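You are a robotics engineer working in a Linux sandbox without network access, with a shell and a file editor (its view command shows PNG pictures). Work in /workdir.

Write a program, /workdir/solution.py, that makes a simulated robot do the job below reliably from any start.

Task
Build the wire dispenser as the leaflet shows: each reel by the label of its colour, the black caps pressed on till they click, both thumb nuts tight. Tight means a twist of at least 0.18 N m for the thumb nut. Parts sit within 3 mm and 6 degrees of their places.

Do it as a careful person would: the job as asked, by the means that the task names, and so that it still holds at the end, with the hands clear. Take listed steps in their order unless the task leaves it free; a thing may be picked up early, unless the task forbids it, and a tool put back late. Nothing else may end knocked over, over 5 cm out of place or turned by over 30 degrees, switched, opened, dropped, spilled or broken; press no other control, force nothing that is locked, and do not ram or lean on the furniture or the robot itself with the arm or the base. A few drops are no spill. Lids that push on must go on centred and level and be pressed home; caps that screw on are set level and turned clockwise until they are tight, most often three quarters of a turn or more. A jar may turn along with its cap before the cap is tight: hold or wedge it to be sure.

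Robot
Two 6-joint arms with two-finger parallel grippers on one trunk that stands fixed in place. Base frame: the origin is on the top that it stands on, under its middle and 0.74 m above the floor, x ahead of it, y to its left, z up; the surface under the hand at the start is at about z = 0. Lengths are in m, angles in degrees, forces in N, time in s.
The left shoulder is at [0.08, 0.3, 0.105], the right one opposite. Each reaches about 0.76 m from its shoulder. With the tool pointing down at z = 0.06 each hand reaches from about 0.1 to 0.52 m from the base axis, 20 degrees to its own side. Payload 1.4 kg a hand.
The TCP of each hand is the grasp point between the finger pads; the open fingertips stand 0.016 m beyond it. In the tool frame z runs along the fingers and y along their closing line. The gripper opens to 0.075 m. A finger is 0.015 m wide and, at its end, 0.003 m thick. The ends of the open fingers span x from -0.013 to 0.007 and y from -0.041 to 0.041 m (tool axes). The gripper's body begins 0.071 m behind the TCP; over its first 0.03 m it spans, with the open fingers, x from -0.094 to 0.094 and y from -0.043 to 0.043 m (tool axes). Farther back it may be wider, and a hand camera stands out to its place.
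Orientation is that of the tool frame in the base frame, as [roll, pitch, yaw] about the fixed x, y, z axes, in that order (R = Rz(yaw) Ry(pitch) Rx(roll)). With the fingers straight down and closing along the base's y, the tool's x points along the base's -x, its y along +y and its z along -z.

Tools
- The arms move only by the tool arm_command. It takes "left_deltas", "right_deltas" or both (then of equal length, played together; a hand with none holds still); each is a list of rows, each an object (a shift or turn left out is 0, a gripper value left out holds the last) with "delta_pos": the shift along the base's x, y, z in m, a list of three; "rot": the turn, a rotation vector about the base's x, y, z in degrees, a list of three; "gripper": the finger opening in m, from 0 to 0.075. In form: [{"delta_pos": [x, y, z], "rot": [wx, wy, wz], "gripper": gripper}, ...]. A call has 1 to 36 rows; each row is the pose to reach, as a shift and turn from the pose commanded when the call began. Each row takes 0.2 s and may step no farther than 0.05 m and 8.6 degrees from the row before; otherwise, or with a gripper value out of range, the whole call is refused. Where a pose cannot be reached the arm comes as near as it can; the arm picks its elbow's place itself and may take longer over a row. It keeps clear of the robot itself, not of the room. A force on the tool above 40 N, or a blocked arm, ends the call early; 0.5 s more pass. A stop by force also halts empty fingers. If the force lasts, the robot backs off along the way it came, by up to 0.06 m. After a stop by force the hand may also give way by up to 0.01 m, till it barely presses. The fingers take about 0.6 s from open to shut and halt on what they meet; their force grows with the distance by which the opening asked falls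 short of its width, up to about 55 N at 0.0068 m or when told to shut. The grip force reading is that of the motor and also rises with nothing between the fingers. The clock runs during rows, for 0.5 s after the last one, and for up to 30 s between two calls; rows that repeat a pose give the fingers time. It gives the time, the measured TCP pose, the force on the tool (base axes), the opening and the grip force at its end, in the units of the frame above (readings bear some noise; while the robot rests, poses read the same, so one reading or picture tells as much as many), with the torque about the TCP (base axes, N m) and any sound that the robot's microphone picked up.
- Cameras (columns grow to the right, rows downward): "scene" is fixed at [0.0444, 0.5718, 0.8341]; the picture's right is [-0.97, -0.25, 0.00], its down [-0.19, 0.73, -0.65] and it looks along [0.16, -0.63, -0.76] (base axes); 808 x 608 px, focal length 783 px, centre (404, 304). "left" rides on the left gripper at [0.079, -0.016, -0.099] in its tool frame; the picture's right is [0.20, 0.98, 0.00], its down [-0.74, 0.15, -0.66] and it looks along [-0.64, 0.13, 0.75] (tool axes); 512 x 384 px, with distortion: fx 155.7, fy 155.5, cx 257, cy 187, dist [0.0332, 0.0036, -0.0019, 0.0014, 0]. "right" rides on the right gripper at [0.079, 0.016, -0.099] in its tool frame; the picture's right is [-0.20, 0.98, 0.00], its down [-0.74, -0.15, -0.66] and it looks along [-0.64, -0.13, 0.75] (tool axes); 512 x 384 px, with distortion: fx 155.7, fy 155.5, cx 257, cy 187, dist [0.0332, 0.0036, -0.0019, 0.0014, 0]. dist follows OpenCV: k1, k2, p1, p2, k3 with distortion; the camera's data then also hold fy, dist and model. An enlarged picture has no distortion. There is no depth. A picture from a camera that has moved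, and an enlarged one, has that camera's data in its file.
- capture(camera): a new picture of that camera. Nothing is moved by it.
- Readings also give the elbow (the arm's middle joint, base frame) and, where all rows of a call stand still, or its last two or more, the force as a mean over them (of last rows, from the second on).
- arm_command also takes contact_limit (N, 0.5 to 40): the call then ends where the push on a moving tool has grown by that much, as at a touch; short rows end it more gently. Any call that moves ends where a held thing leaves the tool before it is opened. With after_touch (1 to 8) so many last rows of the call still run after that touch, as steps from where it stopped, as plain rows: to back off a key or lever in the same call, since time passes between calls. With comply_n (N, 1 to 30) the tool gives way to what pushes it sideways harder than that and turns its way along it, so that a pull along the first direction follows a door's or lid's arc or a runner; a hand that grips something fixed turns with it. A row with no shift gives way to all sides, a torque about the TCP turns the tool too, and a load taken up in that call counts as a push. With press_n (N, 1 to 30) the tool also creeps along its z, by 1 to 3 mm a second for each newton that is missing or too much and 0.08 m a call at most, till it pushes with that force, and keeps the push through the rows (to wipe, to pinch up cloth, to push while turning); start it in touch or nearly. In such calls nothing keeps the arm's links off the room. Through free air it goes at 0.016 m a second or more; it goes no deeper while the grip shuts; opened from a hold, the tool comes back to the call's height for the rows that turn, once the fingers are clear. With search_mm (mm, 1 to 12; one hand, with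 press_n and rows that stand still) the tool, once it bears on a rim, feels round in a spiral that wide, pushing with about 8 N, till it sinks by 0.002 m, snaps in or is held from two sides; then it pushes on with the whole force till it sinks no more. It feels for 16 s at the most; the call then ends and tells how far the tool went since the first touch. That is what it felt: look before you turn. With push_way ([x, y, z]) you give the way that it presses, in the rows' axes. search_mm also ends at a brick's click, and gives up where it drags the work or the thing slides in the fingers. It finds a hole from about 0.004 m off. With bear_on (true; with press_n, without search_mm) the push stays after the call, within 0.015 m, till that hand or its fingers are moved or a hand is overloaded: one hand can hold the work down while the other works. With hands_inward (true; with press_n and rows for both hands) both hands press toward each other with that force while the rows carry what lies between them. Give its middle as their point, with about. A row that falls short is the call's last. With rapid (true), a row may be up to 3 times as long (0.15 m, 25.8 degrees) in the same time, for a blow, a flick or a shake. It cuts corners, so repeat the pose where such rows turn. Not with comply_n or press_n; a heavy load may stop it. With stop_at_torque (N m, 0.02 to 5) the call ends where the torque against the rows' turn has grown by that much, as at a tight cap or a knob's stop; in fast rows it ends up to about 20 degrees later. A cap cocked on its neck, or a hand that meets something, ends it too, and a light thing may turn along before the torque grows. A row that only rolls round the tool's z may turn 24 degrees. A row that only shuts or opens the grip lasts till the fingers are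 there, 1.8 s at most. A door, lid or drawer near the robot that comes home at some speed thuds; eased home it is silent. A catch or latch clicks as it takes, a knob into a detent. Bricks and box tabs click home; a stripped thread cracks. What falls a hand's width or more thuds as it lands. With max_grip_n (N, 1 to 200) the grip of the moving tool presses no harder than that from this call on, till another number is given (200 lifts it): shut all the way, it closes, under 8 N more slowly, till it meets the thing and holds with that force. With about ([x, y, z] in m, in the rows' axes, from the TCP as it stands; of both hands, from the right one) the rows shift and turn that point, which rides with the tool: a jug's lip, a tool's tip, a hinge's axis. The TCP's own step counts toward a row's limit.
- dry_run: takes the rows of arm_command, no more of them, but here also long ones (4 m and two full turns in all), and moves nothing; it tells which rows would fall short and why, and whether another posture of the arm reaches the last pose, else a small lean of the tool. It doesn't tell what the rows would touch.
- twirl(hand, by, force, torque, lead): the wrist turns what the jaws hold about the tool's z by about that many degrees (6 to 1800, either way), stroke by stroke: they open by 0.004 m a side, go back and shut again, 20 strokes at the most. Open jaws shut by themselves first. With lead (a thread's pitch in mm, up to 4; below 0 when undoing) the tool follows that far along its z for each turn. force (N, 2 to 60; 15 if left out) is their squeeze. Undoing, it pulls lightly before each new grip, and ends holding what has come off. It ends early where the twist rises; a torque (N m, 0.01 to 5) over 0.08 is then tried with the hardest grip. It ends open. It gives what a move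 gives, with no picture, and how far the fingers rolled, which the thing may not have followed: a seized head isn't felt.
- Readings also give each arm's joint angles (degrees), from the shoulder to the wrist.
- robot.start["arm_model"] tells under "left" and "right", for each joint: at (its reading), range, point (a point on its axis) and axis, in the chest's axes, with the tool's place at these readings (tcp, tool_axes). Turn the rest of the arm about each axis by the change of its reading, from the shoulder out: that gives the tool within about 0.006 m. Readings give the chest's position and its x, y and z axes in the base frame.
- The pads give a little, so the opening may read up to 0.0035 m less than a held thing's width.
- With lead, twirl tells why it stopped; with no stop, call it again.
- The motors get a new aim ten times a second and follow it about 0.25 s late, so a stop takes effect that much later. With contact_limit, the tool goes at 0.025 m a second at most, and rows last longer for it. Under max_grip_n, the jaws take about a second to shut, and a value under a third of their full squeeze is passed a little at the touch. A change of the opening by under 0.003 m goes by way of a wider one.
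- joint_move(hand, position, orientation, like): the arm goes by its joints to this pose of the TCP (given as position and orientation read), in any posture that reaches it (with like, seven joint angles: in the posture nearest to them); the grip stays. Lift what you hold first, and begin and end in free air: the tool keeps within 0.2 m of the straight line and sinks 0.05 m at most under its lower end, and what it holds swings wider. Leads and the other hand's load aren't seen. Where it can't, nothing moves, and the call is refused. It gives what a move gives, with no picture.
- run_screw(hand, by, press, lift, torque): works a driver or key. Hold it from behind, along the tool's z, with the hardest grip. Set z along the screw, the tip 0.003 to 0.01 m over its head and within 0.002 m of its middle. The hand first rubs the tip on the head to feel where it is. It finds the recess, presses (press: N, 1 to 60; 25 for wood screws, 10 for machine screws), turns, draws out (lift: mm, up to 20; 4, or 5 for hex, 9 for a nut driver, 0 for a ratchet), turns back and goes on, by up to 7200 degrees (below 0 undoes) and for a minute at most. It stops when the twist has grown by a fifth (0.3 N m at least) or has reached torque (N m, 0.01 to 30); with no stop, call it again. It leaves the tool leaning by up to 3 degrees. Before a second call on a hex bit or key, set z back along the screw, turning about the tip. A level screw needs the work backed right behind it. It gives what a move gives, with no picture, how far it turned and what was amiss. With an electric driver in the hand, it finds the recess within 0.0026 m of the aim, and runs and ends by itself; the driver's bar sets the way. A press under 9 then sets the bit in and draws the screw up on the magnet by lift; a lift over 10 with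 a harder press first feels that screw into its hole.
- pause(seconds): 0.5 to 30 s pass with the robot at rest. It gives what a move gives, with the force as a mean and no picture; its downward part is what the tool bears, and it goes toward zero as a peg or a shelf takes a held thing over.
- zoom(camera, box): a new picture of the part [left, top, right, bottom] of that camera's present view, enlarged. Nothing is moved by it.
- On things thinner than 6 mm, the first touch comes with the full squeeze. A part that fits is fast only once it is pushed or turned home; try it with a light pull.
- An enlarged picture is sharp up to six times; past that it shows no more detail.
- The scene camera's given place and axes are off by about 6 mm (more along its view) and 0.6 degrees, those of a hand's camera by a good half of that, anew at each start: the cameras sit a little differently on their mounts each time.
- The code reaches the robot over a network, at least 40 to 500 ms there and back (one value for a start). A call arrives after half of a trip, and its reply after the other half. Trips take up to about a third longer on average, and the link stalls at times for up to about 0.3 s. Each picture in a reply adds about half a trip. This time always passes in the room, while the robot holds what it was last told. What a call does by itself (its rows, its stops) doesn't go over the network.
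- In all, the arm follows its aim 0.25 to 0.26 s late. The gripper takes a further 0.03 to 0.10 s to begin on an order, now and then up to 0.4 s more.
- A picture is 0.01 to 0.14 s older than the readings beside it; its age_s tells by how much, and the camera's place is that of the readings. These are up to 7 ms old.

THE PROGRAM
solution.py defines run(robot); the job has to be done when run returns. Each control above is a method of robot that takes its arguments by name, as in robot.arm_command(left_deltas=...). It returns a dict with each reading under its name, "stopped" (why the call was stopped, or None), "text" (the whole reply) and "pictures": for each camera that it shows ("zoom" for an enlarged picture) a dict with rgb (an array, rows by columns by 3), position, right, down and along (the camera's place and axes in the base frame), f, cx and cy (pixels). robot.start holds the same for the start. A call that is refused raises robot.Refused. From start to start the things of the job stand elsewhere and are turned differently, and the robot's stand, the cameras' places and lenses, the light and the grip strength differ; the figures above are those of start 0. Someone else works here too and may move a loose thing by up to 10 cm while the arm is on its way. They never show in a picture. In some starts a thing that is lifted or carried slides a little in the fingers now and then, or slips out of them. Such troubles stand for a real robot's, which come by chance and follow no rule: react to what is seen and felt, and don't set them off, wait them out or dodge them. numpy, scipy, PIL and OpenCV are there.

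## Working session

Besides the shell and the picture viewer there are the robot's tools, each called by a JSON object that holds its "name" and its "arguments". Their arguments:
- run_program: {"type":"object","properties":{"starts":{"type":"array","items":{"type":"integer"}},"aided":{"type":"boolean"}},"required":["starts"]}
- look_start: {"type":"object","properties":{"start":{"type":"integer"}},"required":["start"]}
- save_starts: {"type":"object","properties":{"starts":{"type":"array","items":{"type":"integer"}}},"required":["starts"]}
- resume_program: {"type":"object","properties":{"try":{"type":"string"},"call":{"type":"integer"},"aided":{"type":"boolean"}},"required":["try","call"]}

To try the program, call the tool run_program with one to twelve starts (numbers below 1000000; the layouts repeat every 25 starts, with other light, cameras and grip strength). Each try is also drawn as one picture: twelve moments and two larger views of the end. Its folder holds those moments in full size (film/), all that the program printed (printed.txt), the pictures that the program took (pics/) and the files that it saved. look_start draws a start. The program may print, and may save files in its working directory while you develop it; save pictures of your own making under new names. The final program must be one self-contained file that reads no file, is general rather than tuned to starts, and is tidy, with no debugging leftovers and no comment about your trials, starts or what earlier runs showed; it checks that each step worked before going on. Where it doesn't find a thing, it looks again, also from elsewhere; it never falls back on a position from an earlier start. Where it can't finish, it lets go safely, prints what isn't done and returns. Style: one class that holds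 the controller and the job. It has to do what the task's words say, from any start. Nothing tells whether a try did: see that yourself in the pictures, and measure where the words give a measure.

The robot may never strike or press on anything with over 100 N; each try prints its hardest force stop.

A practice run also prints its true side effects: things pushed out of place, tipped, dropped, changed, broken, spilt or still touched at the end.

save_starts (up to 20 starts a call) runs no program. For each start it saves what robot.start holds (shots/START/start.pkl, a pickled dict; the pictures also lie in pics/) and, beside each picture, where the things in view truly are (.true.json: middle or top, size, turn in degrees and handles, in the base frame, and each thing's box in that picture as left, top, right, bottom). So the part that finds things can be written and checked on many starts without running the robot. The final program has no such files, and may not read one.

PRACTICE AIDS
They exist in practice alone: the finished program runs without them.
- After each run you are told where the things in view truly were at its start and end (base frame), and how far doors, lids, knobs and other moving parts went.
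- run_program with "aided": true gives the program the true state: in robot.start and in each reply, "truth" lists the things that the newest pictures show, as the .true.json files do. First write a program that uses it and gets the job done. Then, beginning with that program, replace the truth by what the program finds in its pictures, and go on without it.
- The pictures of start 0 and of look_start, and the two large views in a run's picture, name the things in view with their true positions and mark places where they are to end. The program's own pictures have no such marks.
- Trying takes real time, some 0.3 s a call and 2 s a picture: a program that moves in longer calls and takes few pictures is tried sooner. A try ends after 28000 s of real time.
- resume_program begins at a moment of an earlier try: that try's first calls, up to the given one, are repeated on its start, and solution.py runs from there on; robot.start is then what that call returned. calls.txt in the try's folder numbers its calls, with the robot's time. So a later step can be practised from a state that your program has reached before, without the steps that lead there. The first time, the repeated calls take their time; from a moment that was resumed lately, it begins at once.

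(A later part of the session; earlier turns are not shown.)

```bash
cd /workdir && cat src/d_robot.py
```

```text
# ---------------------------------------------------------------- the controller and the job

MAP_STEP = 0.003
MAP = ground_grid((0.35, -0.05), (0.45, 0.75), 0, MAP_STEP)
TILES = [(x, y) for x in (0.17, 0.38, 0.59) for y in (-0.57, -0.34, -0.11, 0.12, 0.35)]
TILE_HALF = (0.11, 0.12)


class DispenserBuilder:
    """Drives the robot through the leaflet's steps.  A step that cannot be done raises RuntimeError."""

    def __init__(self, robot):
        self.robot, self.reading = robot, robot.start
        self.arms = {hand: self.describe_arm(hand) for hand in HANDS}
        self.lenses = {name: make_view(picture, np.eye(4)) for name, picture in robot.start["pictures"].items()}
        self.scene_pose = picture_pose(robot.start["pictures"]["scene"])
        self.tables = {}                    # the table's colour in each camera
        self.base = self.base_guess = self.base_shape = None
        self.labels = tuple(REELS)          # the labels' colours from left to right, once they are read
        self.sightings = []                 # hand camera fits of the base, for calibration
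        self.bare = np.zeros(MAP.shape[:2], bool)       # where bare table has been seen
        self.loose = []                     # parts believed to lie about
        self.decoys = []                    # places where a closer look showed no part
        self.fitted = []                    # parts that sit on the base
        self.held = None
        self.clicked = False                # whether the present part has been heard to snap on

    # ------------------------------------------------------------ readings and motion

    def describe_arm(self, hand):
        model, chest = self.robot.start["arm_model"][hand], np.array(self.robot.start["chest position"])
        axes = np.array(model["axis"])[JOINTS]
        home = frame(model["tcp"] + chest, Rotation.from_matrix(np.array(model["tool_axes"]).T).as_matrix())
        mount = np.linalg.inv(home) @ picture_pose(self.robot.start["pictures"][hand])
        return SimpleNamespace(
            axes=axes / np.linalg.norm(axes, axis=1, keepdims=True), points=np.array(model["point"])[JOINTS] + chest,
            home_angles=np.radians(model["at"])[JOINTS], home_pose=home, limits=np.radians(model["range"])[JOINTS],
            given_mount=mount, mount=mount, mount_error=np.zeros(6), offsets=np.zeros(6), tips=None, parked=False)

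    def call(self, control, **arguments):
        reply = getattr(self.robot, control)(**arguments)
        if "left_position" in reply:
            self.reading = reply
        self.clicked |= "snap" in (reply.get("heard") or "")
        return reply

    def read_pose(self, hand):
        rotation = Rotation.from_euler("xyz", self.reading[hand + "_orientation"], degrees=True)
        return frame(self.reading[hand + "_position"], rotation.as_matrix())

    def true_angles(self, hand, pose=None):
        """Calibrated joint angles.  They come from the pose, which is read more finely than they are."""
        arm, coarse = self.arms[hand], np.radians(self.reading[hand + "_joint angles"])[JOINTS]
        angles = inverse(arm, self.read_pose(hand) if pose is None else pose, coarse)
        return (coarse if angles is None else angles) + arm.offsets

    def tool(self, hand):
        return forward(self.arms[hand], self.true_angles(hand))[0]

    def opening(self, hand):
        return self.reading[hand + "_width"]

    def path_through(self, hand, poses, stride):
        """Poses, as the arm reads them, that lead through true poses and never dip below a straight line."""
        arm, angles = self.arms[hand], self.true_angles(hand)
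        path = [forward(arm, angles - arm.offsets)[0]]
        for pose in poses:
            here, goal = forward(arm, angles)[0], inverse(arm, pose)
            if goal is None:
                raise RuntimeError(f"the {hand} arm cannot reach {pose[:3, 3].round(3)}")
            straight, count = pose[:3, 3] - here[:3, 3], 1
            while True:
                steps = [path[-1]]
                for share in np.arange(1, count + 1) / count:
                    between = angles + share * (goal - angles)
                    error = here[:3, 3] + share * straight - forward(arm, between)[0][:3, 3]
                    error = error if np.linalg.norm(straight) < 0.13 else UP * max(error[2], 0)
                    steps.append(frame(error) @ forward(arm, between - arm.offsets)[0])
                excess = max(max(np.linalg.norm((b - a)[:3, 3]) / stride, angle_between(a, b) / 8) for a, b in zip(steps, steps[1:]))
                if excess <= 1 and (count > 1 or np.abs(goal - angles).max() < 0.5):
                    break
                count = int(count * max(excess, 1)) + 1
            path, angles = path + steps[1:], goal
        return path

    def move(self, hand, *poses, opening=None, stride=0.04, exact=False, **options):
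        """Moves through the poses.

        An exact move ends with every joint turning its usual way, so that friction holds the
        tool back by the same amount each time and drops out of the next move.
        """
        arm = self.arms[hand]
        arm.parked = False
        goal = inverse(arm, poses[-1])
        if exact and goal is not None:
            poses = (*poses[:-1], *(forward(arm, goal + share * WIND_UP)[0] for share in (1, 1, 0.6, 0.3, 0.1, 0)))
        path = self.path_through(hand, poses, stride)
        path += path[-1:] * 3                   # gives the soft joints time to arrive
        for first in range(0, len(path) - 1, 36):
            rows = rows_along(path[first:first + 37])
            if opening is not None:
                rows[0]["gripper"] = float(opening)
            reply = self.call("arm_command", **{hand + "_deltas": rows}, **options)
            if reply["stopped"] or "out of reach" in reply["text"]:
                break
        return reply

    def miss(self, hand, pose):
        """Where the fingertips are, from where the pose puts them."""
        return place(self.tool(hand), FINGERTIP) - place(pose, FINGERTIP)

    def settle(self, hand, pose, tolerance, tries=3):
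        """Comes down on a pose in free air; tells whether the fingertips ended near it."""
        for _ in range(tries):
            self.move(hand, pose, stride=0.02, exact=True)
            trace("    settle", (self.miss(hand, pose) * 1000).round(1))
            if np.linalg.norm(self.miss(hand, pose) * [1, 1, 0.5]) < tolerance:
                break
        return np.linalg.norm(self.miss(hand, pose)) < 0.004

    def grip(self, hand, opening, force=GRIP_FORCE):
        return self.call("arm_command", **{hand + "_deltas": [{"gripper": float(opening)}]}, max_grip_n=force)

    def overhead(self, hand, pose, height, farthest=1.0):
        """The pose with its fingertips at this height at least, changed so that the arm takes it with ease."""
        arm = self.arms[hand]
        distance = distance_of(arm, pose[:3, 3])
        pose = raised(outwards(arm, pose, np.clip(distance, 0.24, farthest) - distance), max(height - place(pose, FINGERTIP)[2], 0))
        while distance_of(arm, pose[:3, 3]) > 0.3 and not reaches(arm, pose):
            pose = outwards(arm, pose, -0.008)
        return forward(arm, within_limits(arm, inverse(arm, pose)))[0]

    def travel(self, hand, pose, opening=None, height=0.09):
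        """Goes up, across and down to the pose, with the other arm out of the way."""
        self.park(HANDS[1 - HANDS.index(hand)])
        self.swing(hand, pose, opening, height)

    def swing(self, hand, pose, opening, height):
        for _ in range(2):
            here = self.tool(hand)
            way = [self.overhead(hand, end, height) for end in (here, pose)]
            if np.linalg.norm(here[:2, 3] - pose[:2, 3]) > 0.1:
                way[1:1] = [self.overhead(hand, end, height, 0.4) for end in (here, pose)]
            self.move(hand, *way, pose, opening=opening, exact=True)
            if np.linalg.norm(self.miss(hand, pose)) < 0.02 or self.lost_grip():
                break

    def park(self, hand):
        arm = self.arms[hand]
        if not arm.parked:
            heading = 110.0 * np.sign(arm.points[0, 1])
            spot = place(level_frame(arm.points[0] * [1, 1, 0], heading), (0.35, 0, 0.15))
            self.swing(hand, frame(spot, tool_rotation(heading, 10)), None, 0.11)
            arm.parked = True

    # ------------------------------------------------------------ looking

    def look(self, camera, points=None):
        """A view with the camera's true pose; enlarged around the points, if any are given."""
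        if points is None:
            picture = self.call("capture", camera=camera)["pictures"][camera]
        else:
            lens = self.lenses[camera]
            lens.pose = self.camera_pose(camera)
            size, pixels = np.array(lens.rgb.shape[1::-1]), project(lens, np.asarray(points).reshape(-1, 3))
            low, high = np.clip(pixels.min(0), 0, size), np.clip(pixels.max(0), 0, size)
            half = size / 2 * np.clip(((high - low) / size).max(), 1 / 6, 0.95)
            middle = np.clip((low + high) / 2, half, size - half)
            box = np.r_[middle - half, middle + half].round().astype(int).tolist()
            picture = self.call("zoom", camera=camera, box=box)["pictures"]["zoom"]
        view = make_view(picture, self.camera_pose(camera, picture))
        if camera in HANDS:
            view.angles = self.true_angles(camera, self.pictured_pose(camera, picture)) - self.arms[camera].offsets
        if self.tables.get(camera) is None and points is None:
            self.tables[camera] = table_colour(top_view(view, ground_grid((0.3, view.pose[1, 3] * (camera in HANDS)), (0.2, 0.35), 0, 0.005)))
        return view

    def pictured_pose(self, hand, picture):
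        return picture_pose(picture) @ np.linalg.inv(self.arms[hand].given_mount)

    def camera_pose(self, camera, picture=None):
        if camera not in HANDS:
            return self.scene_pose
        arm = self.arms[camera]
        return forward(arm, self.true_angles(camera, picture and self.pictured_pose(camera, picture)))[0] @ arm.mount

    def look_over(self, point):
        """Brings the nearer hand's camera high over a point of the table; returns that hand."""
        hand = min(HANDS, key=lambda name: abs(distance_of(self.arms[name], point) - 0.3))
        arm = self.arms[hand]
        distance, azimuth = distance_of(arm, point), azimuth_of(arm, point)
        pose = frame(np.r_[point[:2], 0.14], tool_rotation(azimuth, np.interp(distance, (0.3, 0.6), (4, 25))))
        self.travel(hand, self.overhead(hand, pose, 0.12, 0.38), FULL_OPENING)
        return hand

    # ------------------------------------------------------------ the base and calibration

    def find_base(self):
        """Finds the base and the order of its labels; returns the scene camera's view of it, if it has one."""
        orders = list(itertools.permutations(REELS))
        for point in (None, (0.3, -0.2), (0.3, 0.1), (0.3, -0.4)):
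            camera = "scene" if point is None else self.look_over(np.array(point))
            view = self.look(camera)
            if self.tables[camera] is None:
                continue
            _, pose, self.labels = match_labels(view, self.tables[camera], (0.38, -0.05), (0.15, 0.4), range(-30, 31, 5), orders)
            self.base_shape = base_outline(self.labels)
            view = self.look(camera, box_corners(pose, np.add(BASE_HALF, 0.02), 0))
            fit = fit_outline([view], self.base_shape, pose, pose[:3, 3], [0.01] * 3 + [0.04, 0.04, 0.1], (0.005, 0.003, 0.002, 0.001, 0.001))
            trace("base", camera, self.labels, fit.on_edge.sum(), fit.pose[:3, 3], yaw_of(fit.pose))
            if fit.on_edge.mean() > 0.45:
                self.base = self.base_guess = level_frame(np.r_[fit.pose[:2, 3], BASE_TOP], yaw_of(fit.pose))
                return np.linalg.inv(fit.pose) @ view.pose if camera == "scene" else None
        raise RuntimeError("the dispenser's base was not found")

    def sight_base(self, hand, views, rough=False):
        """The fit of the base to these views of one moment, or None if they show too little of it."""
        pivot = place(views[0].pose @ np.linalg.inv(self.arms[hand].mount), FINGERTIP)
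        if rough:
            yaws = yaw_of(self.base) + np.arange(-8, 9, 2)
            guess = match_labels(views[0], self.tables[hand], self.base[:3, 3], (0.04, 0.04), yaws, [self.labels])[1]
            fit = fit_outline(views, self.base_shape, guess, guess[:3, 3], [0.01] * 3 + [0.06] * 3, (0.008, 0.008, 0.005, 0.003, 0.002, 0.001))
            fit = fit_outline(views, self.base_shape, fit.pose, pivot, [0.01] * 3 + [0.06] * 3, (0.003, 0.002, 0.001, 0.001))
        else:
            fit = fit_outline(views, self.base_shape, self.base, pivot, [0.002] * 3 + [0.006] * 3, (0.007, 0.005, 0.003, 0.002, 0.001, 0.001))
        spread = np.sqrt(np.diag(fit.covariance))
        trace("sight", hand, fit.on_edge.sum(), fit.on_edge[-112:].sum(), (spread * 1000).round(2), (fit.step[:3] * 1000).round(1), np.degrees(fit.step[3:]).round(2))
        return fit if fit.on_edge.sum() > (130 if rough else 50) and spread[:3].max() < 0.003 else None

    def solve_calibration(self):
        """Fits the base's pose, the joints' offsets and the cameras' mounts to all that was seen."""
        doubt = np.r_[0.015, 0.015, 0.0005, 0.03, np.tile([0.03] * 6 + [0.005] * 6, 2)]
        for _ in range(4):
            origin = self.base[:3, 3]
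            state = np.concatenate([origin - self.base_guess[:3, 3], [np.radians(yaw_of(self.base) - yaw_of(self.base_guess))]]
                                   + [np.r_[arm.offsets, arm.mount_error] for arm in self.arms.values()])
            information, pull = np.diag(doubt ** -2), -state / doubt ** 2
            for first, (hand, arm) in zip((4, 16), self.arms.items()):
                for sighting in (sighting for sighting in self.sightings if sighting.hand == hand):
                    tool, axes, points = forward(arm, sighting.angles + arm.offsets)
                    tip, gap = place(tool, FINGERTIP), self.base @ sighting.camera @ np.linalg.inv(tool @ arm.mount)
                    error = np.r_[place(gap, tip) - tip, turn_vector(gap[:3, :3])]
                    jacobian = np.zeros((6, len(state)))
                    jacobian[:3, :3], jacobian[:, 3] = -np.eye(3), -np.r_[np.cross(UP, tip - origin), UP]
                    jacobian[:, first:first + 12] = np.c_[joint_twists(axes, points, tip), np.kron(np.eye(2), tool[:3, :3])]
                    weight = sighting.weight / (1 + error @ sighting.weight @ error / 20)
                    information += jacobian.T @ weight @ jacobian
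                    pull += jacobian.T @ weight @ error
                if arm.tips is not None:
                    shift = np.arange(first + 6, first + 9)
                    information[shift, shift] += 0.0003 ** -2
                    pull[shift] += (FINGERTIP - place(arm.mount, arm.tips)) / 0.0003 ** 2
            step = np.linalg.solve(information, pull)
            self.base = nudged(self.base, np.r_[step[:3], UP * step[3]], origin)
            for arm, change in zip(self.arms.values(), step[4:].reshape(2, 12)):
                arm.offsets, arm.mount_error = arm.offsets + change[:6], arm.mount_error + change[6:]
                arm.mount = nudged(arm.mount, change[6:], FINGERTIP)

    def calibration_poses(self, hand):
        """Varied poses from which the hand camera sees the whole base."""
        arm, middle, poses = self.arms[hand], self.base[:3, 3], []
        for back, side, swing, lean in ((0.06, 0, 0, 5), (0.02, 0.06, -50, 10), (0.02, -0.06, 50, 10), (0.04, 0, 0, 24),
                                        (0.14, 0, 0, -3), (0.07, -0.09, 65, 0), (0.07, 0.09, -65, 0)):
            heading = azimuth_of(arm, middle)
            spot = place(level_frame(middle * [1, 1, 0], heading), (-back, side, 0.12))
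            poses.append(self.overhead(hand, frame(spot, tool_rotation(heading + swing, lean)), 0.1))
        return [pose for pose in poses if reaches(arm, pose)]

    def calibrate(self, hand):
        """Learns where the arm and its fingers truly are by looking at the base from several sides."""
        arm, fingers, seen = self.arms[hand], [], 0
        self.park(HANDS[1 - HANDS.index(hand)])
        for number, pose in enumerate(self.calibration_poses(hand)):
            if number:
                self.move(hand, pose)
            else:
                self.travel(hand, pose, FULL_OPENING)
            wide = self.look(hand)
            views = [self.look(hand, box_corners(self.base, np.add(BASE_HALF, 0.01), 0)), wide]
            fit = self.sight_base(hand, views, rough=True) if self.tables[hand] is not None else None
            if fit is not None:
                seen += 1
                self.sightings.append(SimpleNamespace(
                    hand=hand, angles=wide.angles, camera=np.linalg.inv(fit.pose) @ views[0].pose, wide=wide,
                    weight=np.linalg.inv(fit.covariance + np.diag([0.0005] * 3 + [0.002] * 3) ** 2)))
            if arm.tips is None:
                view = make_view(self.call("zoom", camera=hand, box=[176, 130, 336, 250])["pictures"]["zoom"], arm.given_mount)
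                fingers.append(view.rgb)
                view.rgb = np.max(fingers, 0)       # the fingers stay dark while the background changes
                arm.tips = find_fingertips(view, self.opening(hand)) if len(fingers) > 2 else None
            self.solve_calibration()
        trace("calibrated", hand, np.degrees(arm.offsets).round(2), (arm.mount_error * 1000).round(1), arm.tips is not None and ((place(arm.mount, arm.tips) - FINGERTIP) * 1000).round(1), self.base[:3, 3].round(4), yaw_of(self.base))
        if seen < 3:
            raise RuntimeError(f"the {hand} arm could not be calibrated")

    def get_bearings(self):
        """Ties both arms and all cameras to the dispenser's base, and maps the table."""
        for hand in HANDS:
            self.park(hand)
        scene_from_base = self.find_base()
        for hand in HANDS:
            self.calibrate(hand)
        if scene_from_base is not None:
            self.scene_pose = self.base @ scene_from_base
        for sighting in self.sightings:
            sighting.wide.pose = self.base @ sighting.camera
            self.note_bare_table(sighting.hand, sighting.wide)
        self.survey()
```

```bash
cd /workdir && sed -n 1,290p src/e_job.py
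```

```text
    # ------------------------------------------------------------ the map of the table

    def note_bare_table(self, camera, view):
        eye = view.pose[:3, 3]
        steep = np.linalg.norm(MAP[..., :2] - eye[:2], axis=-1) < 1.7 * eye[2]
        bare = (likeness(BARE_TABLE, top_view(view, MAP), self.tables[camera]) > 0.6) & steep
        self.bare |= cv2.morphologyEx(bare.astype(np.uint8), cv2.MORPH_OPEN, np.ones((3, 3))) > 0

    def over_base(self, points, margin=0.0):
        return (np.abs(place(np.linalg.inv(self.base), points)[..., :2]) < np.add(BASE_HALF, margin)).all(-1)

    def heights(self, ignored=None):
        """How high things may stand on each cell of the map, leaving out one part."""
        heights = np.where(self.bare, 0.0, 0.03)
        rise = np.zeros(MAP.shape[1])
        for row in np.flatnonzero(MAP[:, 0, 0] > self.base[0, 3] + 0.135):      # a leaflet leans there
            rise = np.where(self.bare[row], 0, rise + 1.9 * MAP_STEP)
            heights[row] = np.maximum(heights[row], np.minimum(rise, 0.25))
        heights[self.over_base(MAP, 0.003)] = self.base[2, 3]
        for points, radius, top in ((SPINDLES, 0.006, SPINDLE_TOP), (PINS, 0.004, PIN_TOP), (STUDS, 0.008, COLLAR_TOP), (STUDS, 0.004, STUD_TOP)):
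            for point in place(self.base, [(x, y, top) for x, y in points]):
                heights[np.linalg.norm(MAP[..., :2] - point[:2], axis=-1) < radius] = point[2]
        for part in self.fitted + [part for part in self.loose if part.score > 0.75 and part is not ignored]:
            inside = covers(part.kind, part.pose, MAP, 0.001)
            heights[inside] = np.maximum(heights[inside], part.pose[2, 3] + part.kind.height)
        if ignored is not None:
            heights[covers(ignored.kind, ignored.pose, MAP, 0.008) & ~self.over_base(MAP)] = 0
        return heights.astype(np.float32)

    def crowding(self, ignored=None):
        """A function that tells how badly points of the hand would run into things, or graze them."""
        heights = self.heights(ignored)
        layers = [(weight, cv2.dilate(heights, cv2.getStructuringElement(cv2.MORPH_ELLIPSE, (size, size))))
                  for weight, size in ((60, 3), (6, 7), (2, 11))]

        def cost(points):
            cells = np.clip(np.round((points - MAP[0, 0])[:, :2] / MAP_STEP), 0, np.subtract(heights.shape, 1)).astype(int)
            return sum(weight * np.linalg.norm(np.clip(layer[cells[:, 0], cells[:, 1]] - points[:, 2], 0, 0.015)) for weight, layer in layers)

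        return cost

    def spot(self, camera, view, kind, centre, half):
        """The parts of one kind that a view shows loose, on the table or dropped on the base."""
        found = []
        for floor in {0.0, kind.rest, BASE_TOP}:
            for part in spot_parts(view, self.tables[camera], kind, centre, half, floor, 0.003 if kind.length else 0.002):
                where = part.pose[:3, 3]
                in_place = any(done.kind is kind and covers(kind, done.pose, where, 0.02) for done in self.fitted)
                if self.over_base(where) == (floor == BASE_TOP) and not in_place:
                    found.append(part)
        return sorted(found, key=lambda part: -part.score)

    def remember(self, parts):
        for part in parts:
            twins = [known for known in self.loose if known.kind.name == part.kind.name and covers(part.kind, known.pose, part.pose[:3, 3], 0.005)]
            if all(part.score > twin.score for twin in twins):
                self.loose = [known for known in self.loose if not any(known is twin for twin in twins)] + [part]

    def forget(self, part):
        self.loose = [known for known in self.loose if known is not part]

    def scan_tile(self, camera, tile, kinds):
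        view = self.look(camera, box_corners(frame((*tile, 0)), np.add(TILE_HALF, max(extent(kind)[0] for kind in kinds) + 0.005), 0.03))
        self.note_bare_table(camera, view)
        for kind in kinds:
            parts = self.spot(camera, view, kind, tile, TILE_HALF)
            for part in parts:
                part.score -= 0.2 * sum(decoy.kind.name == kind.name and covers(kind, decoy.pose, part.pose[:3, 3], 0.005) for decoy in self.decoys)
            self.remember(parts)

    def survey(self):
        """Lists the loose parts afresh with the scene camera."""
        for hand in HANDS:
            self.park(hand)
        self.loose = []
        if self.tables["scene"] is not None:
            for tile in TILES:
                self.scan_tile("scene", tile, KINDS)
        trace("survey", *[f"\n   {kind.name}: " + " ".join(f"{p.score:.2f}@{p.pose[0, 3]:.3f},{p.pose[1, 3]:.3f}" for p in sorted(self.loose, key=lambda p: -p.score) if p.kind is kind and p.score > 0.55) for kind in KINDS])

    def search(self, kind):
        """Looks ever more widely for a kind of part; after each look it yields the score that will then do."""
        yield 0.78
        for least in (0.62, 0.5):
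            self.survey()
            yield least
            for tile in sorted(TILES, key=lambda tile: self.bare[(np.abs(MAP[..., :2] - tile) < TILE_HALF).all(-1)].mean() + (tile[0] > 0.5)):
                self.scan_tile(self.look_over(np.array(tile)), tile, [kind])
                yield least

    def likeliest(self, kind, least):
        parts = [part for part in self.loose if part.kind.name == kind.name and part.score > least]
        return [part for part in parts if part.score > min(max(other.score for other in parts) - 0.1, 0.78)]

    # ------------------------------------------------------------ planning

    def grasps_at(self, kind, pose, opening, crowding):
        """Ways to have a part between the fingers at this pose, each with a cost; reach is not checked."""
        points, grasps = hand_points(opening), []
        for hand, lean in itertools.product(HANDS, LEANS):
            if distance_of(self.arms[hand], pose[:3, 3]) > 0.52 + 0.004 * lean:
                continue
            azimuth = azimuth_of(self.arms[hand], pose[:3, 3])
            for swing in wrapped(yaw_of(pose) + np.array([0, 180]) - azimuth) if kind.length else np.arange(-105, 106, 15):
                tool = grasp_pose(kind, pose[:3, 3], azimuth + swing, lean)
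                cost = crowding(place(tool, points)) + ((lean - 8) / 50) ** 2 + (swing / 220) ** 2
                grasps.append(SimpleNamespace(hand=hand, lean=lean, swing=swing, heading=azimuth + swing, pose=tool, cost=cost))
        return sorted(grasps, key=lambda grasp: grasp.cost)

    def placings(self, step):
        """For each hand and lean that can do a step, the best way to hold the part on its seat."""
        best, kind, seat = {}, step.kind, self.base @ step.seat
        for grasp in self.grasps_at(kind, seat, 2 * kind.radius + 0.004, self.crowding()):
            arm, poses = self.arms[grasp.hand], [raised(grasp.pose, up) for up in (step.rise + 0.018, 0)]
            if kind is NUT:
                poses += swept(grasp.pose, seat[:3, 3], -2 * STROKE, 6)
            suits = -20 <= grasp.lean <= 36 if kind is not NUT else grasp.swing == STROKE and abs(grasp.lean) <= 20
            if suits and (grasp.hand, grasp.lean) not in best and all(
                    reaches(arm, outwards(arm, pose, 0.006)) and clearance(arm, pose, kind.opening) > 0.012 for pose in poses):
                best[grasp.hand, grasp.lean] = grasp
        if not best:
            raise RuntimeError(f"the place of the {kind.name} is out of reach")
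        least = min(grasp.cost for grasp in best.values())
        return {key: grasp for key, grasp in best.items() if grasp.cost < least + 0.6}

    def approach(self, hand, kind, pose):
        """Where the hand looks at a part from, and where it then starts down on it."""
        arm, low = self.arms[hand], raised(pose, kind.height - kind.tip_height + 0.005)
        highs = [outwards(arm, raised(low, 0.036 - min(kind.height, 0.02)), out / 100) for out in (0, 1, -1, 2, -2, 3, -3, 4, 6)]
        return next((high for high in highs if clearance(arm, raised(high, 0.006), kind.opening) > 0.012), highs[-1]), low

    def plan_grasp(self, part, placings):
        """The best grasp that the robot can take; one that needs setting the part down again costs more."""
        kind, best, least = part.kind, None, min(placing.cost for placing in placings.values())
        grasps = self.grasps_at(kind, part.pose, kind.opening, self.crowding(part))
        for grasp in grasps:
            placing = placings.get((grasp.hand, grasp.lean))
            grasp.cost += 0.8 if placing is None else placing.cost - least
            grasp.cost += 0.3 * sum(failed.hand == grasp.hand and abs(wrapped(failed.heading - grasp.heading, 180)) < 25 for failed in part.failures)
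        for grasp in sorted(grasps, key=lambda grasp: grasp.cost):
            if best is not None and grasp.cost > best.cost:
                break
            arm = self.arms[grasp.hand]
            room = min(clearance(arm, raised(grasp.pose, up), kind.opening) for up in (0, kind.height + 0.008))
            if room > -0.008 and reaches(arm, self.approach(grasp.hand, kind, grasp.pose)[0]):
                grasp.cost += 130 * max(0.014 - room, 0)
                best = grasp if best is None or grasp.cost < best.cost else best
        return best

    # ------------------------------------------------------------ picking up and setting down

    def measure_loose(self, hand, part):
        """Fits a loose part in a close view and notes how it lies; tells whether it is really there."""
        view = self.look(hand, box_corners(part.pose, extent(part.kind) + 0.008, part.kind.height))
        fit = recognise(view, part.kind.name, part.pose)
        trace("loose", fit.kind.name, round(fit.share, 2), (fit.pose[:3, 3] * 1000).round(1), ((fit.pose - part.pose)[:3, 3] * 1000).round(1), "lying" if fit.kind.lying else "up" if fit.kind is UPRIGHT[fit.kind.name] else "inverted", round(yaw_of(fit.pose), 1))
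        if fit.share > 0.55:
            part.kind, part.pose, part.score = fit.kind, fit.pose, 1.0
        return fit.share > 0.55

    def relocate(self, hand, part):
        """Finds the part under the hand camera, where it was or nearby; tells whether that worked."""
        view, where = self.look(hand), part.pose[:3, 3]
        self.note_bare_table(hand, view)
        others = [known for known in self.loose if known.kind.name == part.kind.name and known is not part and known.score > 0.78]
        seen = self.spot(hand, view, UPRIGHT[part.kind.name], where, (0.11, 0.11))
        seen = [new for new in seen if not any(covers(part.kind, other.pose, new.pose[:3, 3], 0.003) for other in others)]
        for new in sorted(seen, key=lambda new: 2 * min(np.linalg.norm(new.pose[:2, 3] - where[:2]), 0.05) - new.score)[:2]:
            if self.measure_loose(hand, new):
                part.kind, part.pose, part.score = new.kind, new.pose, new.score
                return True
        return False

    def pick_up(self, parts, placings):
        """One try at picking up one of these parts, first of all one that lies on the base."""
        plans = [(part, self.plan_grasp(part, placings)) for part in parts]
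        part, grasp = min(plans, key=lambda plan: np.inf if plan[1] is None else plan[1].cost - 9 * self.over_base(plan[0].pose[:3, 3]))
        for _ in range(3):
            if grasp is None:
                break
            trace("pick", part.kind.name, part.pose[:3, 3].round(3), grasp.hand, round(grasp.heading), grasp.lean, round(grasp.cost, 2), "direct" if (grasp.hand, grasp.lean) in placings else "relay")
            expected = part.pose
            self.travel(grasp.hand, self.approach(grasp.hand, part.kind, grasp.pose)[0], part.kind.opening)
            if not self.relocate(grasp.hand, part):
                break
            earlier, grasp = grasp, self.plan_grasp(part, placings)
            if grasp is not None and grasp.hand == earlier.hand and np.linalg.norm(part.pose[:2, 3] - expected[:2, 3]) < 0.03:
                return self.take(part, grasp)
        self.forget(part)
        self.decoys.append(part)

    def take(self, part, grasp):
        kind, hand = part.kind, grasp.hand
        high, low = self.approach(hand, kind, grasp.pose)
        self.move(hand, *([high] if angle_between(self.tool(hand), low) > 6 else []), low, stride=0.02, exact=True)
        if self.measure_loose(hand, part) and part.kind is kind and self.close_on(part, grasp):
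            self.forget(part)
        else:
            part.failures.append(grasp)
        self.move(hand, low, high, stride=0.015)

    def close_on(self, part, grasp):
        """Lowers the open fingers round a part and shuts them; tells whether it is now self.held."""
        kind, hand = part.kind, grasp.hand
        heading = grasp.heading + (wrapped(yaw_of(part.pose) - grasp.heading, 180) if kind.length else 0)
        pose = grasp_pose(kind, part.pose[:3, 3], heading, grasp.lean)
        if self.settle(hand, self.approach(hand, kind, pose)[1], 0.001, 2):
            for _ in range(3):
                self.move(hand, pose, stride=0.008)
                trace("    down", (self.miss(hand, pose) * 1000).round(1))
                if not 0.001 < self.miss(hand, pose)[2] < 0.005:
                    break
        if np.all(np.abs(self.miss(hand, pose)) < [0.004, 0.004, 0.003]):
            grip = np.linalg.inv(self.tool(hand)) @ level_frame(part.pose[:3, 3], heading)
            self.held = SimpleNamespace(kind=kind, hand=hand, lean=grasp.lean, grip=frame((0, -grip[1, 3], 0)) @ grip)
            self.grip(hand, 0)
        trace("take", round(grasp.heading), grasp.lean, self.opening(hand), self.reading[hand + "_ft_force"])
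        if self.lost_grip():
            self.held = None
            self.grip(hand, kind.opening)
        return self.held is not None

    def lost_grip(self):
        held = self.held
        return held is not None and not -0.005 < self.opening(held.hand) - 2 * held.kind.radius < 0.0015

    def let_go(self, lift):
        """Opens the fingers a little and draws them up off the part."""
        held, self.held = self.held, None
        self.grip(held.hand, 2 * held.kind.radius + 0.006)
        pose = raised(self.tool(held.hand), lift)
        self.move(held.hand, pose if reaches(self.arms[held.hand], pose) else self.overhead(held.hand, pose, 0), stride=0.012)

    def free_spot(self, hands, swings, leans):
        """A spot of free table and a heading for the held part, with room for these leans of the hand.

        If it can be, the spot is one that one of the given hands reaches with ease.
        """
        kind, arm = self.held.kind, self.arms[self.held.hand]
        crowding, points, best = self.crowding(), hand_points(kind.opening), (np.inf, None, None)
        room = cv2.distanceTransform((self.heights() == 0).astype(np.uint8), cv2.DIST_L2, 5)[::6, ::6].ravel() * MAP_STEP - extent(kind)[0]
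        spots = MAP[::6, ::6].reshape(-1, 3)
        strain = np.min([np.abs(distance_of(self.arms[hand], spots) - 0.31) for hand in hands], 0)
        costs = 4 * np.maximum(strain - 0.05, 0) - 12 * np.minimum(room, 0.045) + 0.3 * np.linalg.norm(spots - self.tool(self.held.hand)[:3, 3], axis=1)
        usable = (room > 0.012) & (spots[:, 0] > 0.13) & (spots[:, 0] < 0.5) & (np.abs(spots[:, 1]) < 0.55) & (distance_of(arm, spots) > 0.2)
        for index, swing in itertools.product(sorted(np.flatnonzero(usable), key=costs.item), swings):
            if costs[index] >= best[0]:
                break
            heading = azimuth_of(arm, spots[index]) + swing
            poses = [grasp_pose(kind, spots[index], heading, lean) for lean in leans]
            cost = costs[index] + sum(crowding(place(raised(pose, 0.002), points)) for pose in poses)
            if cost < best[0] and all(clearance(arm, raised(pose, up), kind.opening) > 0.015 for pose in poses for up in (0, 0.04)):
                best = cost, spots[index], heading
        if best[1] is None:
            raise RuntimeError(f"there is no room to set the {kind.name} down")
        trace("aside", np.round(best[0], 2), best[1].round(3), round(best[2]))
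        return best[1:]

    def carrying(self, spot, heading, height):
        """The tool pose that has the held part this high over a spot."""
        rotation = tool_rotation(heading, self.held.lean)
        return frame(spot + UP * height - rotation @ self.held.grip[:3, 3], rotation)

    def set_aside(self, hands, swings=(0, -40, 40), leans=()):
        """Carries the held part to free table; returns it as it then lies, or None if it fell."""
        spot, heading = self.free_spot(hands, swings, (self.held.lean, *leans))
        self.travel(self.held.hand, self.carrying(spot, heading, 0.02))
        if not self.lost_grip():
            self.measure_held()
        return self.set_down(spot, heading)

    def set_down(self, spot, heading):
        held = self.held
        if not self.lost_grip():
            self.move(held.hand, self.carrying(spot, heading, 0.005), stride=0.008)
        if self.lost_grip():
            return None
        self.press(held.hand, 3, 7)
        part = loose_part(held.kind, level_frame(place(self.tool(held.hand), held.grip[:3, 3]) * [1, 1, 0], heading))
        self.remember([part])
        self.let_go(held.kind.height + 0.015)
        return part

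    def roll(self, hand, part, heading):
        """Gives a part on free table a quarter turn, far side up; returns it as it then lies, or None."""
        spot = part.pose[:3, 3] * [1, 1, 0]
        self.take(part, SimpleNamespace(hand=hand, lean=-ROLL, heading=heading, pose=grasp_pose(part.kind, spot, heading, -ROLL)))
        held = self.held
        if held is None or self.lost_grip():
            return None
```

```bash
cd /workdir && sed -n 290,540p src/e_job.py; cat dev/hook.py; cat dev/build.py
```

```text
            return None
        self.measure_held()
        rolled = (UPRIGHT if held.kind.lying else LYING)[held.kind.name]
        held.grip = held.grip @ frame(UP * held.kind.middle, turn([0, np.pi / 2, 0])) @ frame(-UP * rolled.middle)
        held.kind, held.lean = rolled, ROLL
        self.move(hand, self.carrying(spot, heading, 0.02), stride=0.015, exact=True)
        return self.set_down(spot, heading)

    def set_upright(self):
        """Takes the held part, which has fallen over, to free table and rolls it the right way up there."""
        hand = self.held.hand
        part = self.set_aside({hand}, (-75, 75, -90, 90), (-ROLL, ROLL))
        while part is not None and part.kind is not UPRIGHT[part.kind.name]:
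            part = self.roll(hand, part, yaw_of(part.pose))

    def fetch(self, step):
        """Gets the step's part into a hand that can fit it, by way of the table if need be."""
        kind, placings = step.kind, self.placings(step)
        search = self.search(kind)
        least = next(search)
        for _ in range(14):
            while not self.likeliest(kind, least):
                least = next(search, None)
                if least is None:
                    raise RuntimeError(f"no loose {kind.name} was found")
            self.pick_up(self.likeliest(kind, least), placings)
            if self.held is not None and not self.lost_grip():
                if self.held.kind is not kind:
                    self.set_upright()
                elif (self.held.hand, self.held.lean) in placings:
                    return placings[self.held.hand, self.held.lean]
                else:
                    self.set_aside({hand for hand, _ in placings})
            if self.lost_grip():
                trace("LOST", kind.name)
                self.let_go(0.01)
                self.survey()
        raise RuntimeError(f"no {kind.name} could be picked up")

    # ------------------------------------------------------------ fitting

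    def measure_held(self):
        """Updates how the held part sits in the fingers; tells whether it was seen well."""
        held, kind = self.held, self.held.kind
        view = self.look(held.hand, box_corners(self.tool(held.hand) @ held.grip, extent(kind) + 0.005, kind.height))
        view.pose = self.arms[held.hand].mount

        def behind_fingers(points):
            return (np.abs(points[:, 1]) > 0.8 * kind.radius) & (points[:, 0] < 0.012) & (points[:, 0] > -0.09)

        fit = locate_part(view, kind, held.grip, [0.003, 0.001, 0.003, 0.015, 0.1, 0.015], behind_fingers)
        trace("held", round(fit.share, 2), 0, (fit.pose[:3, 3] * 1000).round(1), ((fit.pose - held.grip)[:3, 3] * 1000).round(1), round(angle_between(fit.pose, held.grip), 1))
        if fit.share > 0.5:
            held.grip = fit.pose
        return fit.share > 0.5

    def seen_seat(self, hand, step):
        """The step's seat as the hand camera sees it just now, for the arm's present readings."""
        near = self.base @ frame((min(step.seat[0, 3], 0) / 2 - 0.005, step.seat[1, 3] * 0.8, 0))
        views = [self.look(hand, box_corners(near, (0.035, 0.07), 0)), self.look(hand)]
        fit = self.sight_base(hand, views)
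        drift = self.camera_pose(hand) @ np.linalg.inv(views[0].pose)
        return drift @ (self.base if fit is None else fit.pose) @ step.seat

    def sight_seat(self, step):
        """How far the held part's seat lies from it, and the tool pose that would put it there."""
        held = self.held
        self.measure_held()
        seat, tool = self.seen_seat(held.hand, step), self.tool(held.hand)
        part = tool @ held.grip
        upright, error = np.cross(part[:3, 2], seat[:3, 2]), seat[:3, 3] - part[:3, 3]
        if held.kind.length:
            upright = upright + UP * np.radians(wrapped(yaw_of(seat) - yaw_of(part), 180))
        elif np.linalg.norm(upright) < np.radians(2.5):
            upright = np.zeros(3)
        seated = nudged(tool, np.r_[error, upright], part[:3, 3])
        if not reaches(self.arms[held.hand], raised(seated, step.rise + 0.005)):
            seated = frame(error) @ tool
        trace("line", (error * 1000).round(1), np.degrees(upright).round(1), self.reading[held.hand + "_ft_force"])
        return SimpleNamespace(height=-error[2], aside=np.linalg.norm(error[:2]) + held.kind.length / 2 * abs(upright[2]), pose=seated)

    def line_up(self, step):
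        """Brings the held part's hole just over its post."""
        for tries_left in range(5, -1, -1):
            sight = self.sight_seat(step)
            if self.lost_grip() or not tries_left or (sight.aside < 0.0008 and sight.height < step.rise + 0.007):
                return sight
            self.settle(self.held.hand, raised(sight.pose, step.rise + 0.004), 0.0005)

    def press(self, hand, force, rows=6, **options):
        down = self.read_pose(hand)[:3, :3] @ self.tool(hand)[:3, :3].T @ -UP
        return self.call("arm_command", **{hand + "_deltas": [{}] * rows}, press_n=force, push_way=down.tolist(), **options)

    def slide_on(self, step, height):
        """Pushes the held part down its post, feeling for the way where it catches; tells whether it went."""
        hand = self.held.hand
        self.press(hand, 5, int(np.clip(height / 0.002, 0, 30)) + 5)
        for tries_left in range(2, -1, -1):
            sight = None if self.lost_grip() else self.sight_seat(step)
            home = sight is not None and sight.height < step.slack and sight.aside < step.play
            if home or self.lost_grip() or not tries_left:
                return home
            self.press(hand, 8, search_mm=5)

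    def put_on(self, step):
        """Gets the held part on its post, lifting it off again where it will not go; tells whether it went."""
        for _ in range(3):
            sight = None if self.lost_grip() else self.line_up(step)
            if self.lost_grip():
                return False
            if self.slide_on(step, sight.height):
                return True
            self.move(self.held.hand, raised(sight.pose, step.rise + 0.008), stride=0.01)
        return False

    def press_cap(self):
        """Presses the held cap ever harder till it clicks."""
        self.grip(self.held.hand, 0, 200)
        for force in (12, 18, 24):
            if not self.clicked and not self.lost_grip():
                self.press(self.held.hand, force, 8)

    def screw_on(self, step):
        """Turns the held nut down its stud; tells whether two strokes in a row were stopped by its twist."""
        hand, stops = self.held.hand, 0
        seat = self.seen_seat(hand, step)[:3, 3]
        start = grasp_pose(NUT, seat + UP * 0.001, azimuth_of(self.arms[hand], seat) + STROKE, self.held.lean)
        for _ in range(18):
            self.grip(hand, 0, NUT_GRIP)
            if self.lost_grip():
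                break
            reply = self.move(hand, *swept(self.tool(hand), seat, -2 * STROKE, 30), stop_at_torque=NUT_TORQUE)
            stops = stops + 1 if "torque grew" in reply["text"] else 0
            trace("  stroke", round(yaw_of(self.tool(hand))), (place(self.tool(hand), FINGERTIP) - seat).round(4) * 1000, self.reading[hand + "_moment"], self.reading[hand + "_ft_force"], self.opening(hand))
            if stops == 2 or self.lost_grip():
                break
            self.grip(hand, NUT.opening)
            back = (yaw_of(start) - yaw_of(self.tool(hand)) + 20) % 360 - 20
            self.move(hand, *swept(start, seat, -back, int(abs(back) / 7) + 1)[::-1], start)
            self.settle(hand, start, 0.0015)
        return stops == 2

    def make_fast(self, step):
        """Presses a cap home or tightens a nut; tells whether the part needs no more of that."""
        holding = self.held is not None and not self.lost_grip()
        if step.kind is CAP:
            if holding:
                self.press_cap()
            return self.clicked
        return step.kind is not NUT or (holding and self.screw_on(step))

    def inspect(self, step, placing):
        """The part that is on the step's post, with its height over the seat; None if there is none."""
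        kind, hand = step.kind, placing.hand
        for second_look in (False, True):
            if second_look or np.linalg.norm(self.miss(hand, placing.pose)[:2]) > 0.02:
                self.travel(hand, raised(placing.pose, step.rise + 0.02), FULL_OPENING)
            seat = self.seen_seat(hand, step)
            view = self.look(hand, box_corners(seat, extent(kind) + 0.006, kind.height + step.rise * second_look))
            fits = [fit_part([view], kind, raised(seat, up), [0.0005, 0.0005, 0.004, 0.02, 0.02, 0.02])
                    for up in np.arange(0, step.rise + 0.002 if second_look else 0.005, 0.004)]
            fit = max(fits, key=lambda fit: fit.share)
            trace("seated", kind.name, round(fit.share, 2), ((fit.pose - seat)[:3, 3] * 1000).round(1), np.degrees(fit.step[3:]).round(1))
            if fit.share > 0.55:
                return SimpleNamespace(kind=kind, pose=fit.pose, height=(fit.pose - seat)[2, 3])
        return None

    def finish(self, step, placing):
        """Works the part home and lets go; tells whether it is then seen in its place, or lost."""
        for _ in range(4):
            fast = self.make_fast(step)
            if self.held is not None:
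                self.let_go(step.kind.height + 0.012)
            part = self.inspect(step, placing)
            if part is None or (fast and part.height < 0.0024):
                return part is not None
            self.grip(placing.hand, step.kind.opening)
            if self.close_on(part, placing):
                self.slide_on(step, part.height)
        raise RuntimeError(f"the {step.kind.name} will not go home")

    def fit(self, step):
        """Does one step of the leaflet, afresh where the part is lost or will not go on."""
        for _ in range(6):
            placing = self.fetch(step)
            self.clicked = False
            self.travel(placing.hand, raised(placing.pose, step.rise + 0.01))
            if not self.put_on(step) and not self.lost_grip():
                self.set_aside({placing.hand})
                if self.held is None:
                    continue
            if self.finish(step, placing):
                self.fitted.append(SimpleNamespace(kind=step.kind, pose=self.base @ step.seat))
                return
            trace("LOST", step.kind.name)
            self.survey()
        raise RuntimeError(f"the {step.kind.name} would not go on")

    # ------------------------------------------------------------ the job

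    def steps(self):
        """The leaflet's steps.

        rise is how far the post stands over the seat; slack and play are how far over the seat and
        beside it a part may rest that is on its post but not yet fast.
        """
        def step(kind, point, height, post_top, yaw=0, slack=0.004, play=0.004):
            return SimpleNamespace(kind=kind, seat=level_frame((*point, height), yaw), rise=post_top - height, slack=slack, play=play)

        return ([step(WASHER, point, 0, SPINDLE_TOP) for point in SPINDLES]
                + [step(REELS[colour], point, WASHER.height, SPINDLE_TOP) for colour, point in zip(self.labels, SPINDLES)]
                + [step(CAP, point, SPINDLE_SHOULDER, SPINDLE_TOP, slack=0.006) for point in SPINDLES]
                + [step(ROLLER, point, 0, PIN_TOP) for point in PINS]
                + [step(GUARD, np.mean(STUDS, 0), COLLAR_TOP, STUD_TOP, yaw=90)]
                + [step(NUT, point, COLLAR_TOP + GUARD.height, STUD_TOP, slack=0.0085, play=0.002) for point in STUDS])

    def build(self):
        self.get_bearings()
        for step in self.steps():
            trace("=====", step.kind.name, step.seat[:2, 3], self.reading["time"])
            self.fit(step)

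    def put_away(self):
        """Sets down whatever is still in a hand."""
        if self.held is not None and not self.lost_grip():
            self.set_aside(HANDS)

    def withdraw(self):
        if self.held is not None:
            self.let_go(0.03)
        for hand in HANDS:
            self.park(hand)

    def work(self):
        for stage in (self.build, self.put_away, self.withdraw):
            try:
                stage()
            except (RuntimeError, np.linalg.LinAlgError, self.robot.Refused) as trouble:
                print(f"Stopped: {trouble}.")
        undone = [step.kind.name for step in self.steps()[len(self.fitted):]]
        print("Not fitted: " + ", ".join(undone) + "." if undone else "The wire dispenser is built.")


def run(robot):
    DispenserBuilder(robot).work()

# ---- practice logging
import pickle as _pickle, traceback as _tb, re as _re, time as _time
_ST0={}; _LOG=[]; _NOTES=[]; _PIC=[0]
_call=DispenserBuilder.call
def _logged(self,control,**k):
    r=_call(self,control,**k)
    rr=dict(r); rr['pictures']={c:{a:b for a,b in p.items() if a!='rgb'} for c,p in r['pictures'].items()}
    _LOG.append((control,k,rr))
    extra=[l for l in r['text'].split('\n') if not l.startswith(('left_','right_','chest','time','left joints','right joints','stops so far'))]
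    if control not in('zoom','capture','dry_run') and (extra or r['stopped']): print(f'  #{len(_LOG)} t={r.get("time")} {control}:',str(r['stopped'])[:30],'|',' | '.join(extra)[:500])
    return r
DispenserBuilder.call=_logged
def note(**k): _NOTES.append(dict(k,call=len(_LOG)))
def trace(*a): print(f'[{len(_LOG)}]',*a)
_init=DispenserBuilder.__init__
def _init2(self,robot): _init(self,robot); _S.append(self)
_S=[]; DispenserBuilder.__init__=_init2
_run=run
def run(robot):
    np.set_printoptions(suppress=True,linewidth=200,legacy='1.25')
    try: _run(robot)
    except Exception: print(_tb.format_exc())
    finally:
        st=_ST0 or dict(robot.start)
        s=_S[0]; _NOTES.append(dict(what='state',arms=s.arms,base=s.base,bare=s.bare,tables=s.tables,scene=s.scene_pose,labels=s.labels))
        _pickle.dump((st,_LOG,_NOTES),open('log.pkl','wb'))
        print('cpu',round(_time.process_time())); print("."*1200)
"""build.py [dev files...]: with no arguments the trace() lines are dropped (final build)."""
import sys,glob,re
src=''.join(open(f).read() for f in sorted(glob.glob('/workdir/src/*.py')))
if len(sys.argv)==1: src=''.join(l for l in src.splitlines(True) if not l.strip().startswith('trace('))
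for f in sys.argv[1:]: src+=open('/workdir/dev/'+f+'.py').read()
open('/workdir/solution.py','w').write(src); compile(src,'solution.py','exec')
```

```bash
cd /workdir && python3 dev/build.py hook probe7 && tail -5 solution.py
```

```text
                if sw==0: note(what='wide',name=kind.name,truth=truth,guess=part.pose); b.look(hand)
                b.measure_loose(hand,loose_part(part.kind,part.pose))
            note(what='scene',name=kind.name,truth=truth,guess=part.pose); b.look('scene',box_corners(part.pose,(.12,.12),.03))
    b.withdraw()
_run=_probe
```

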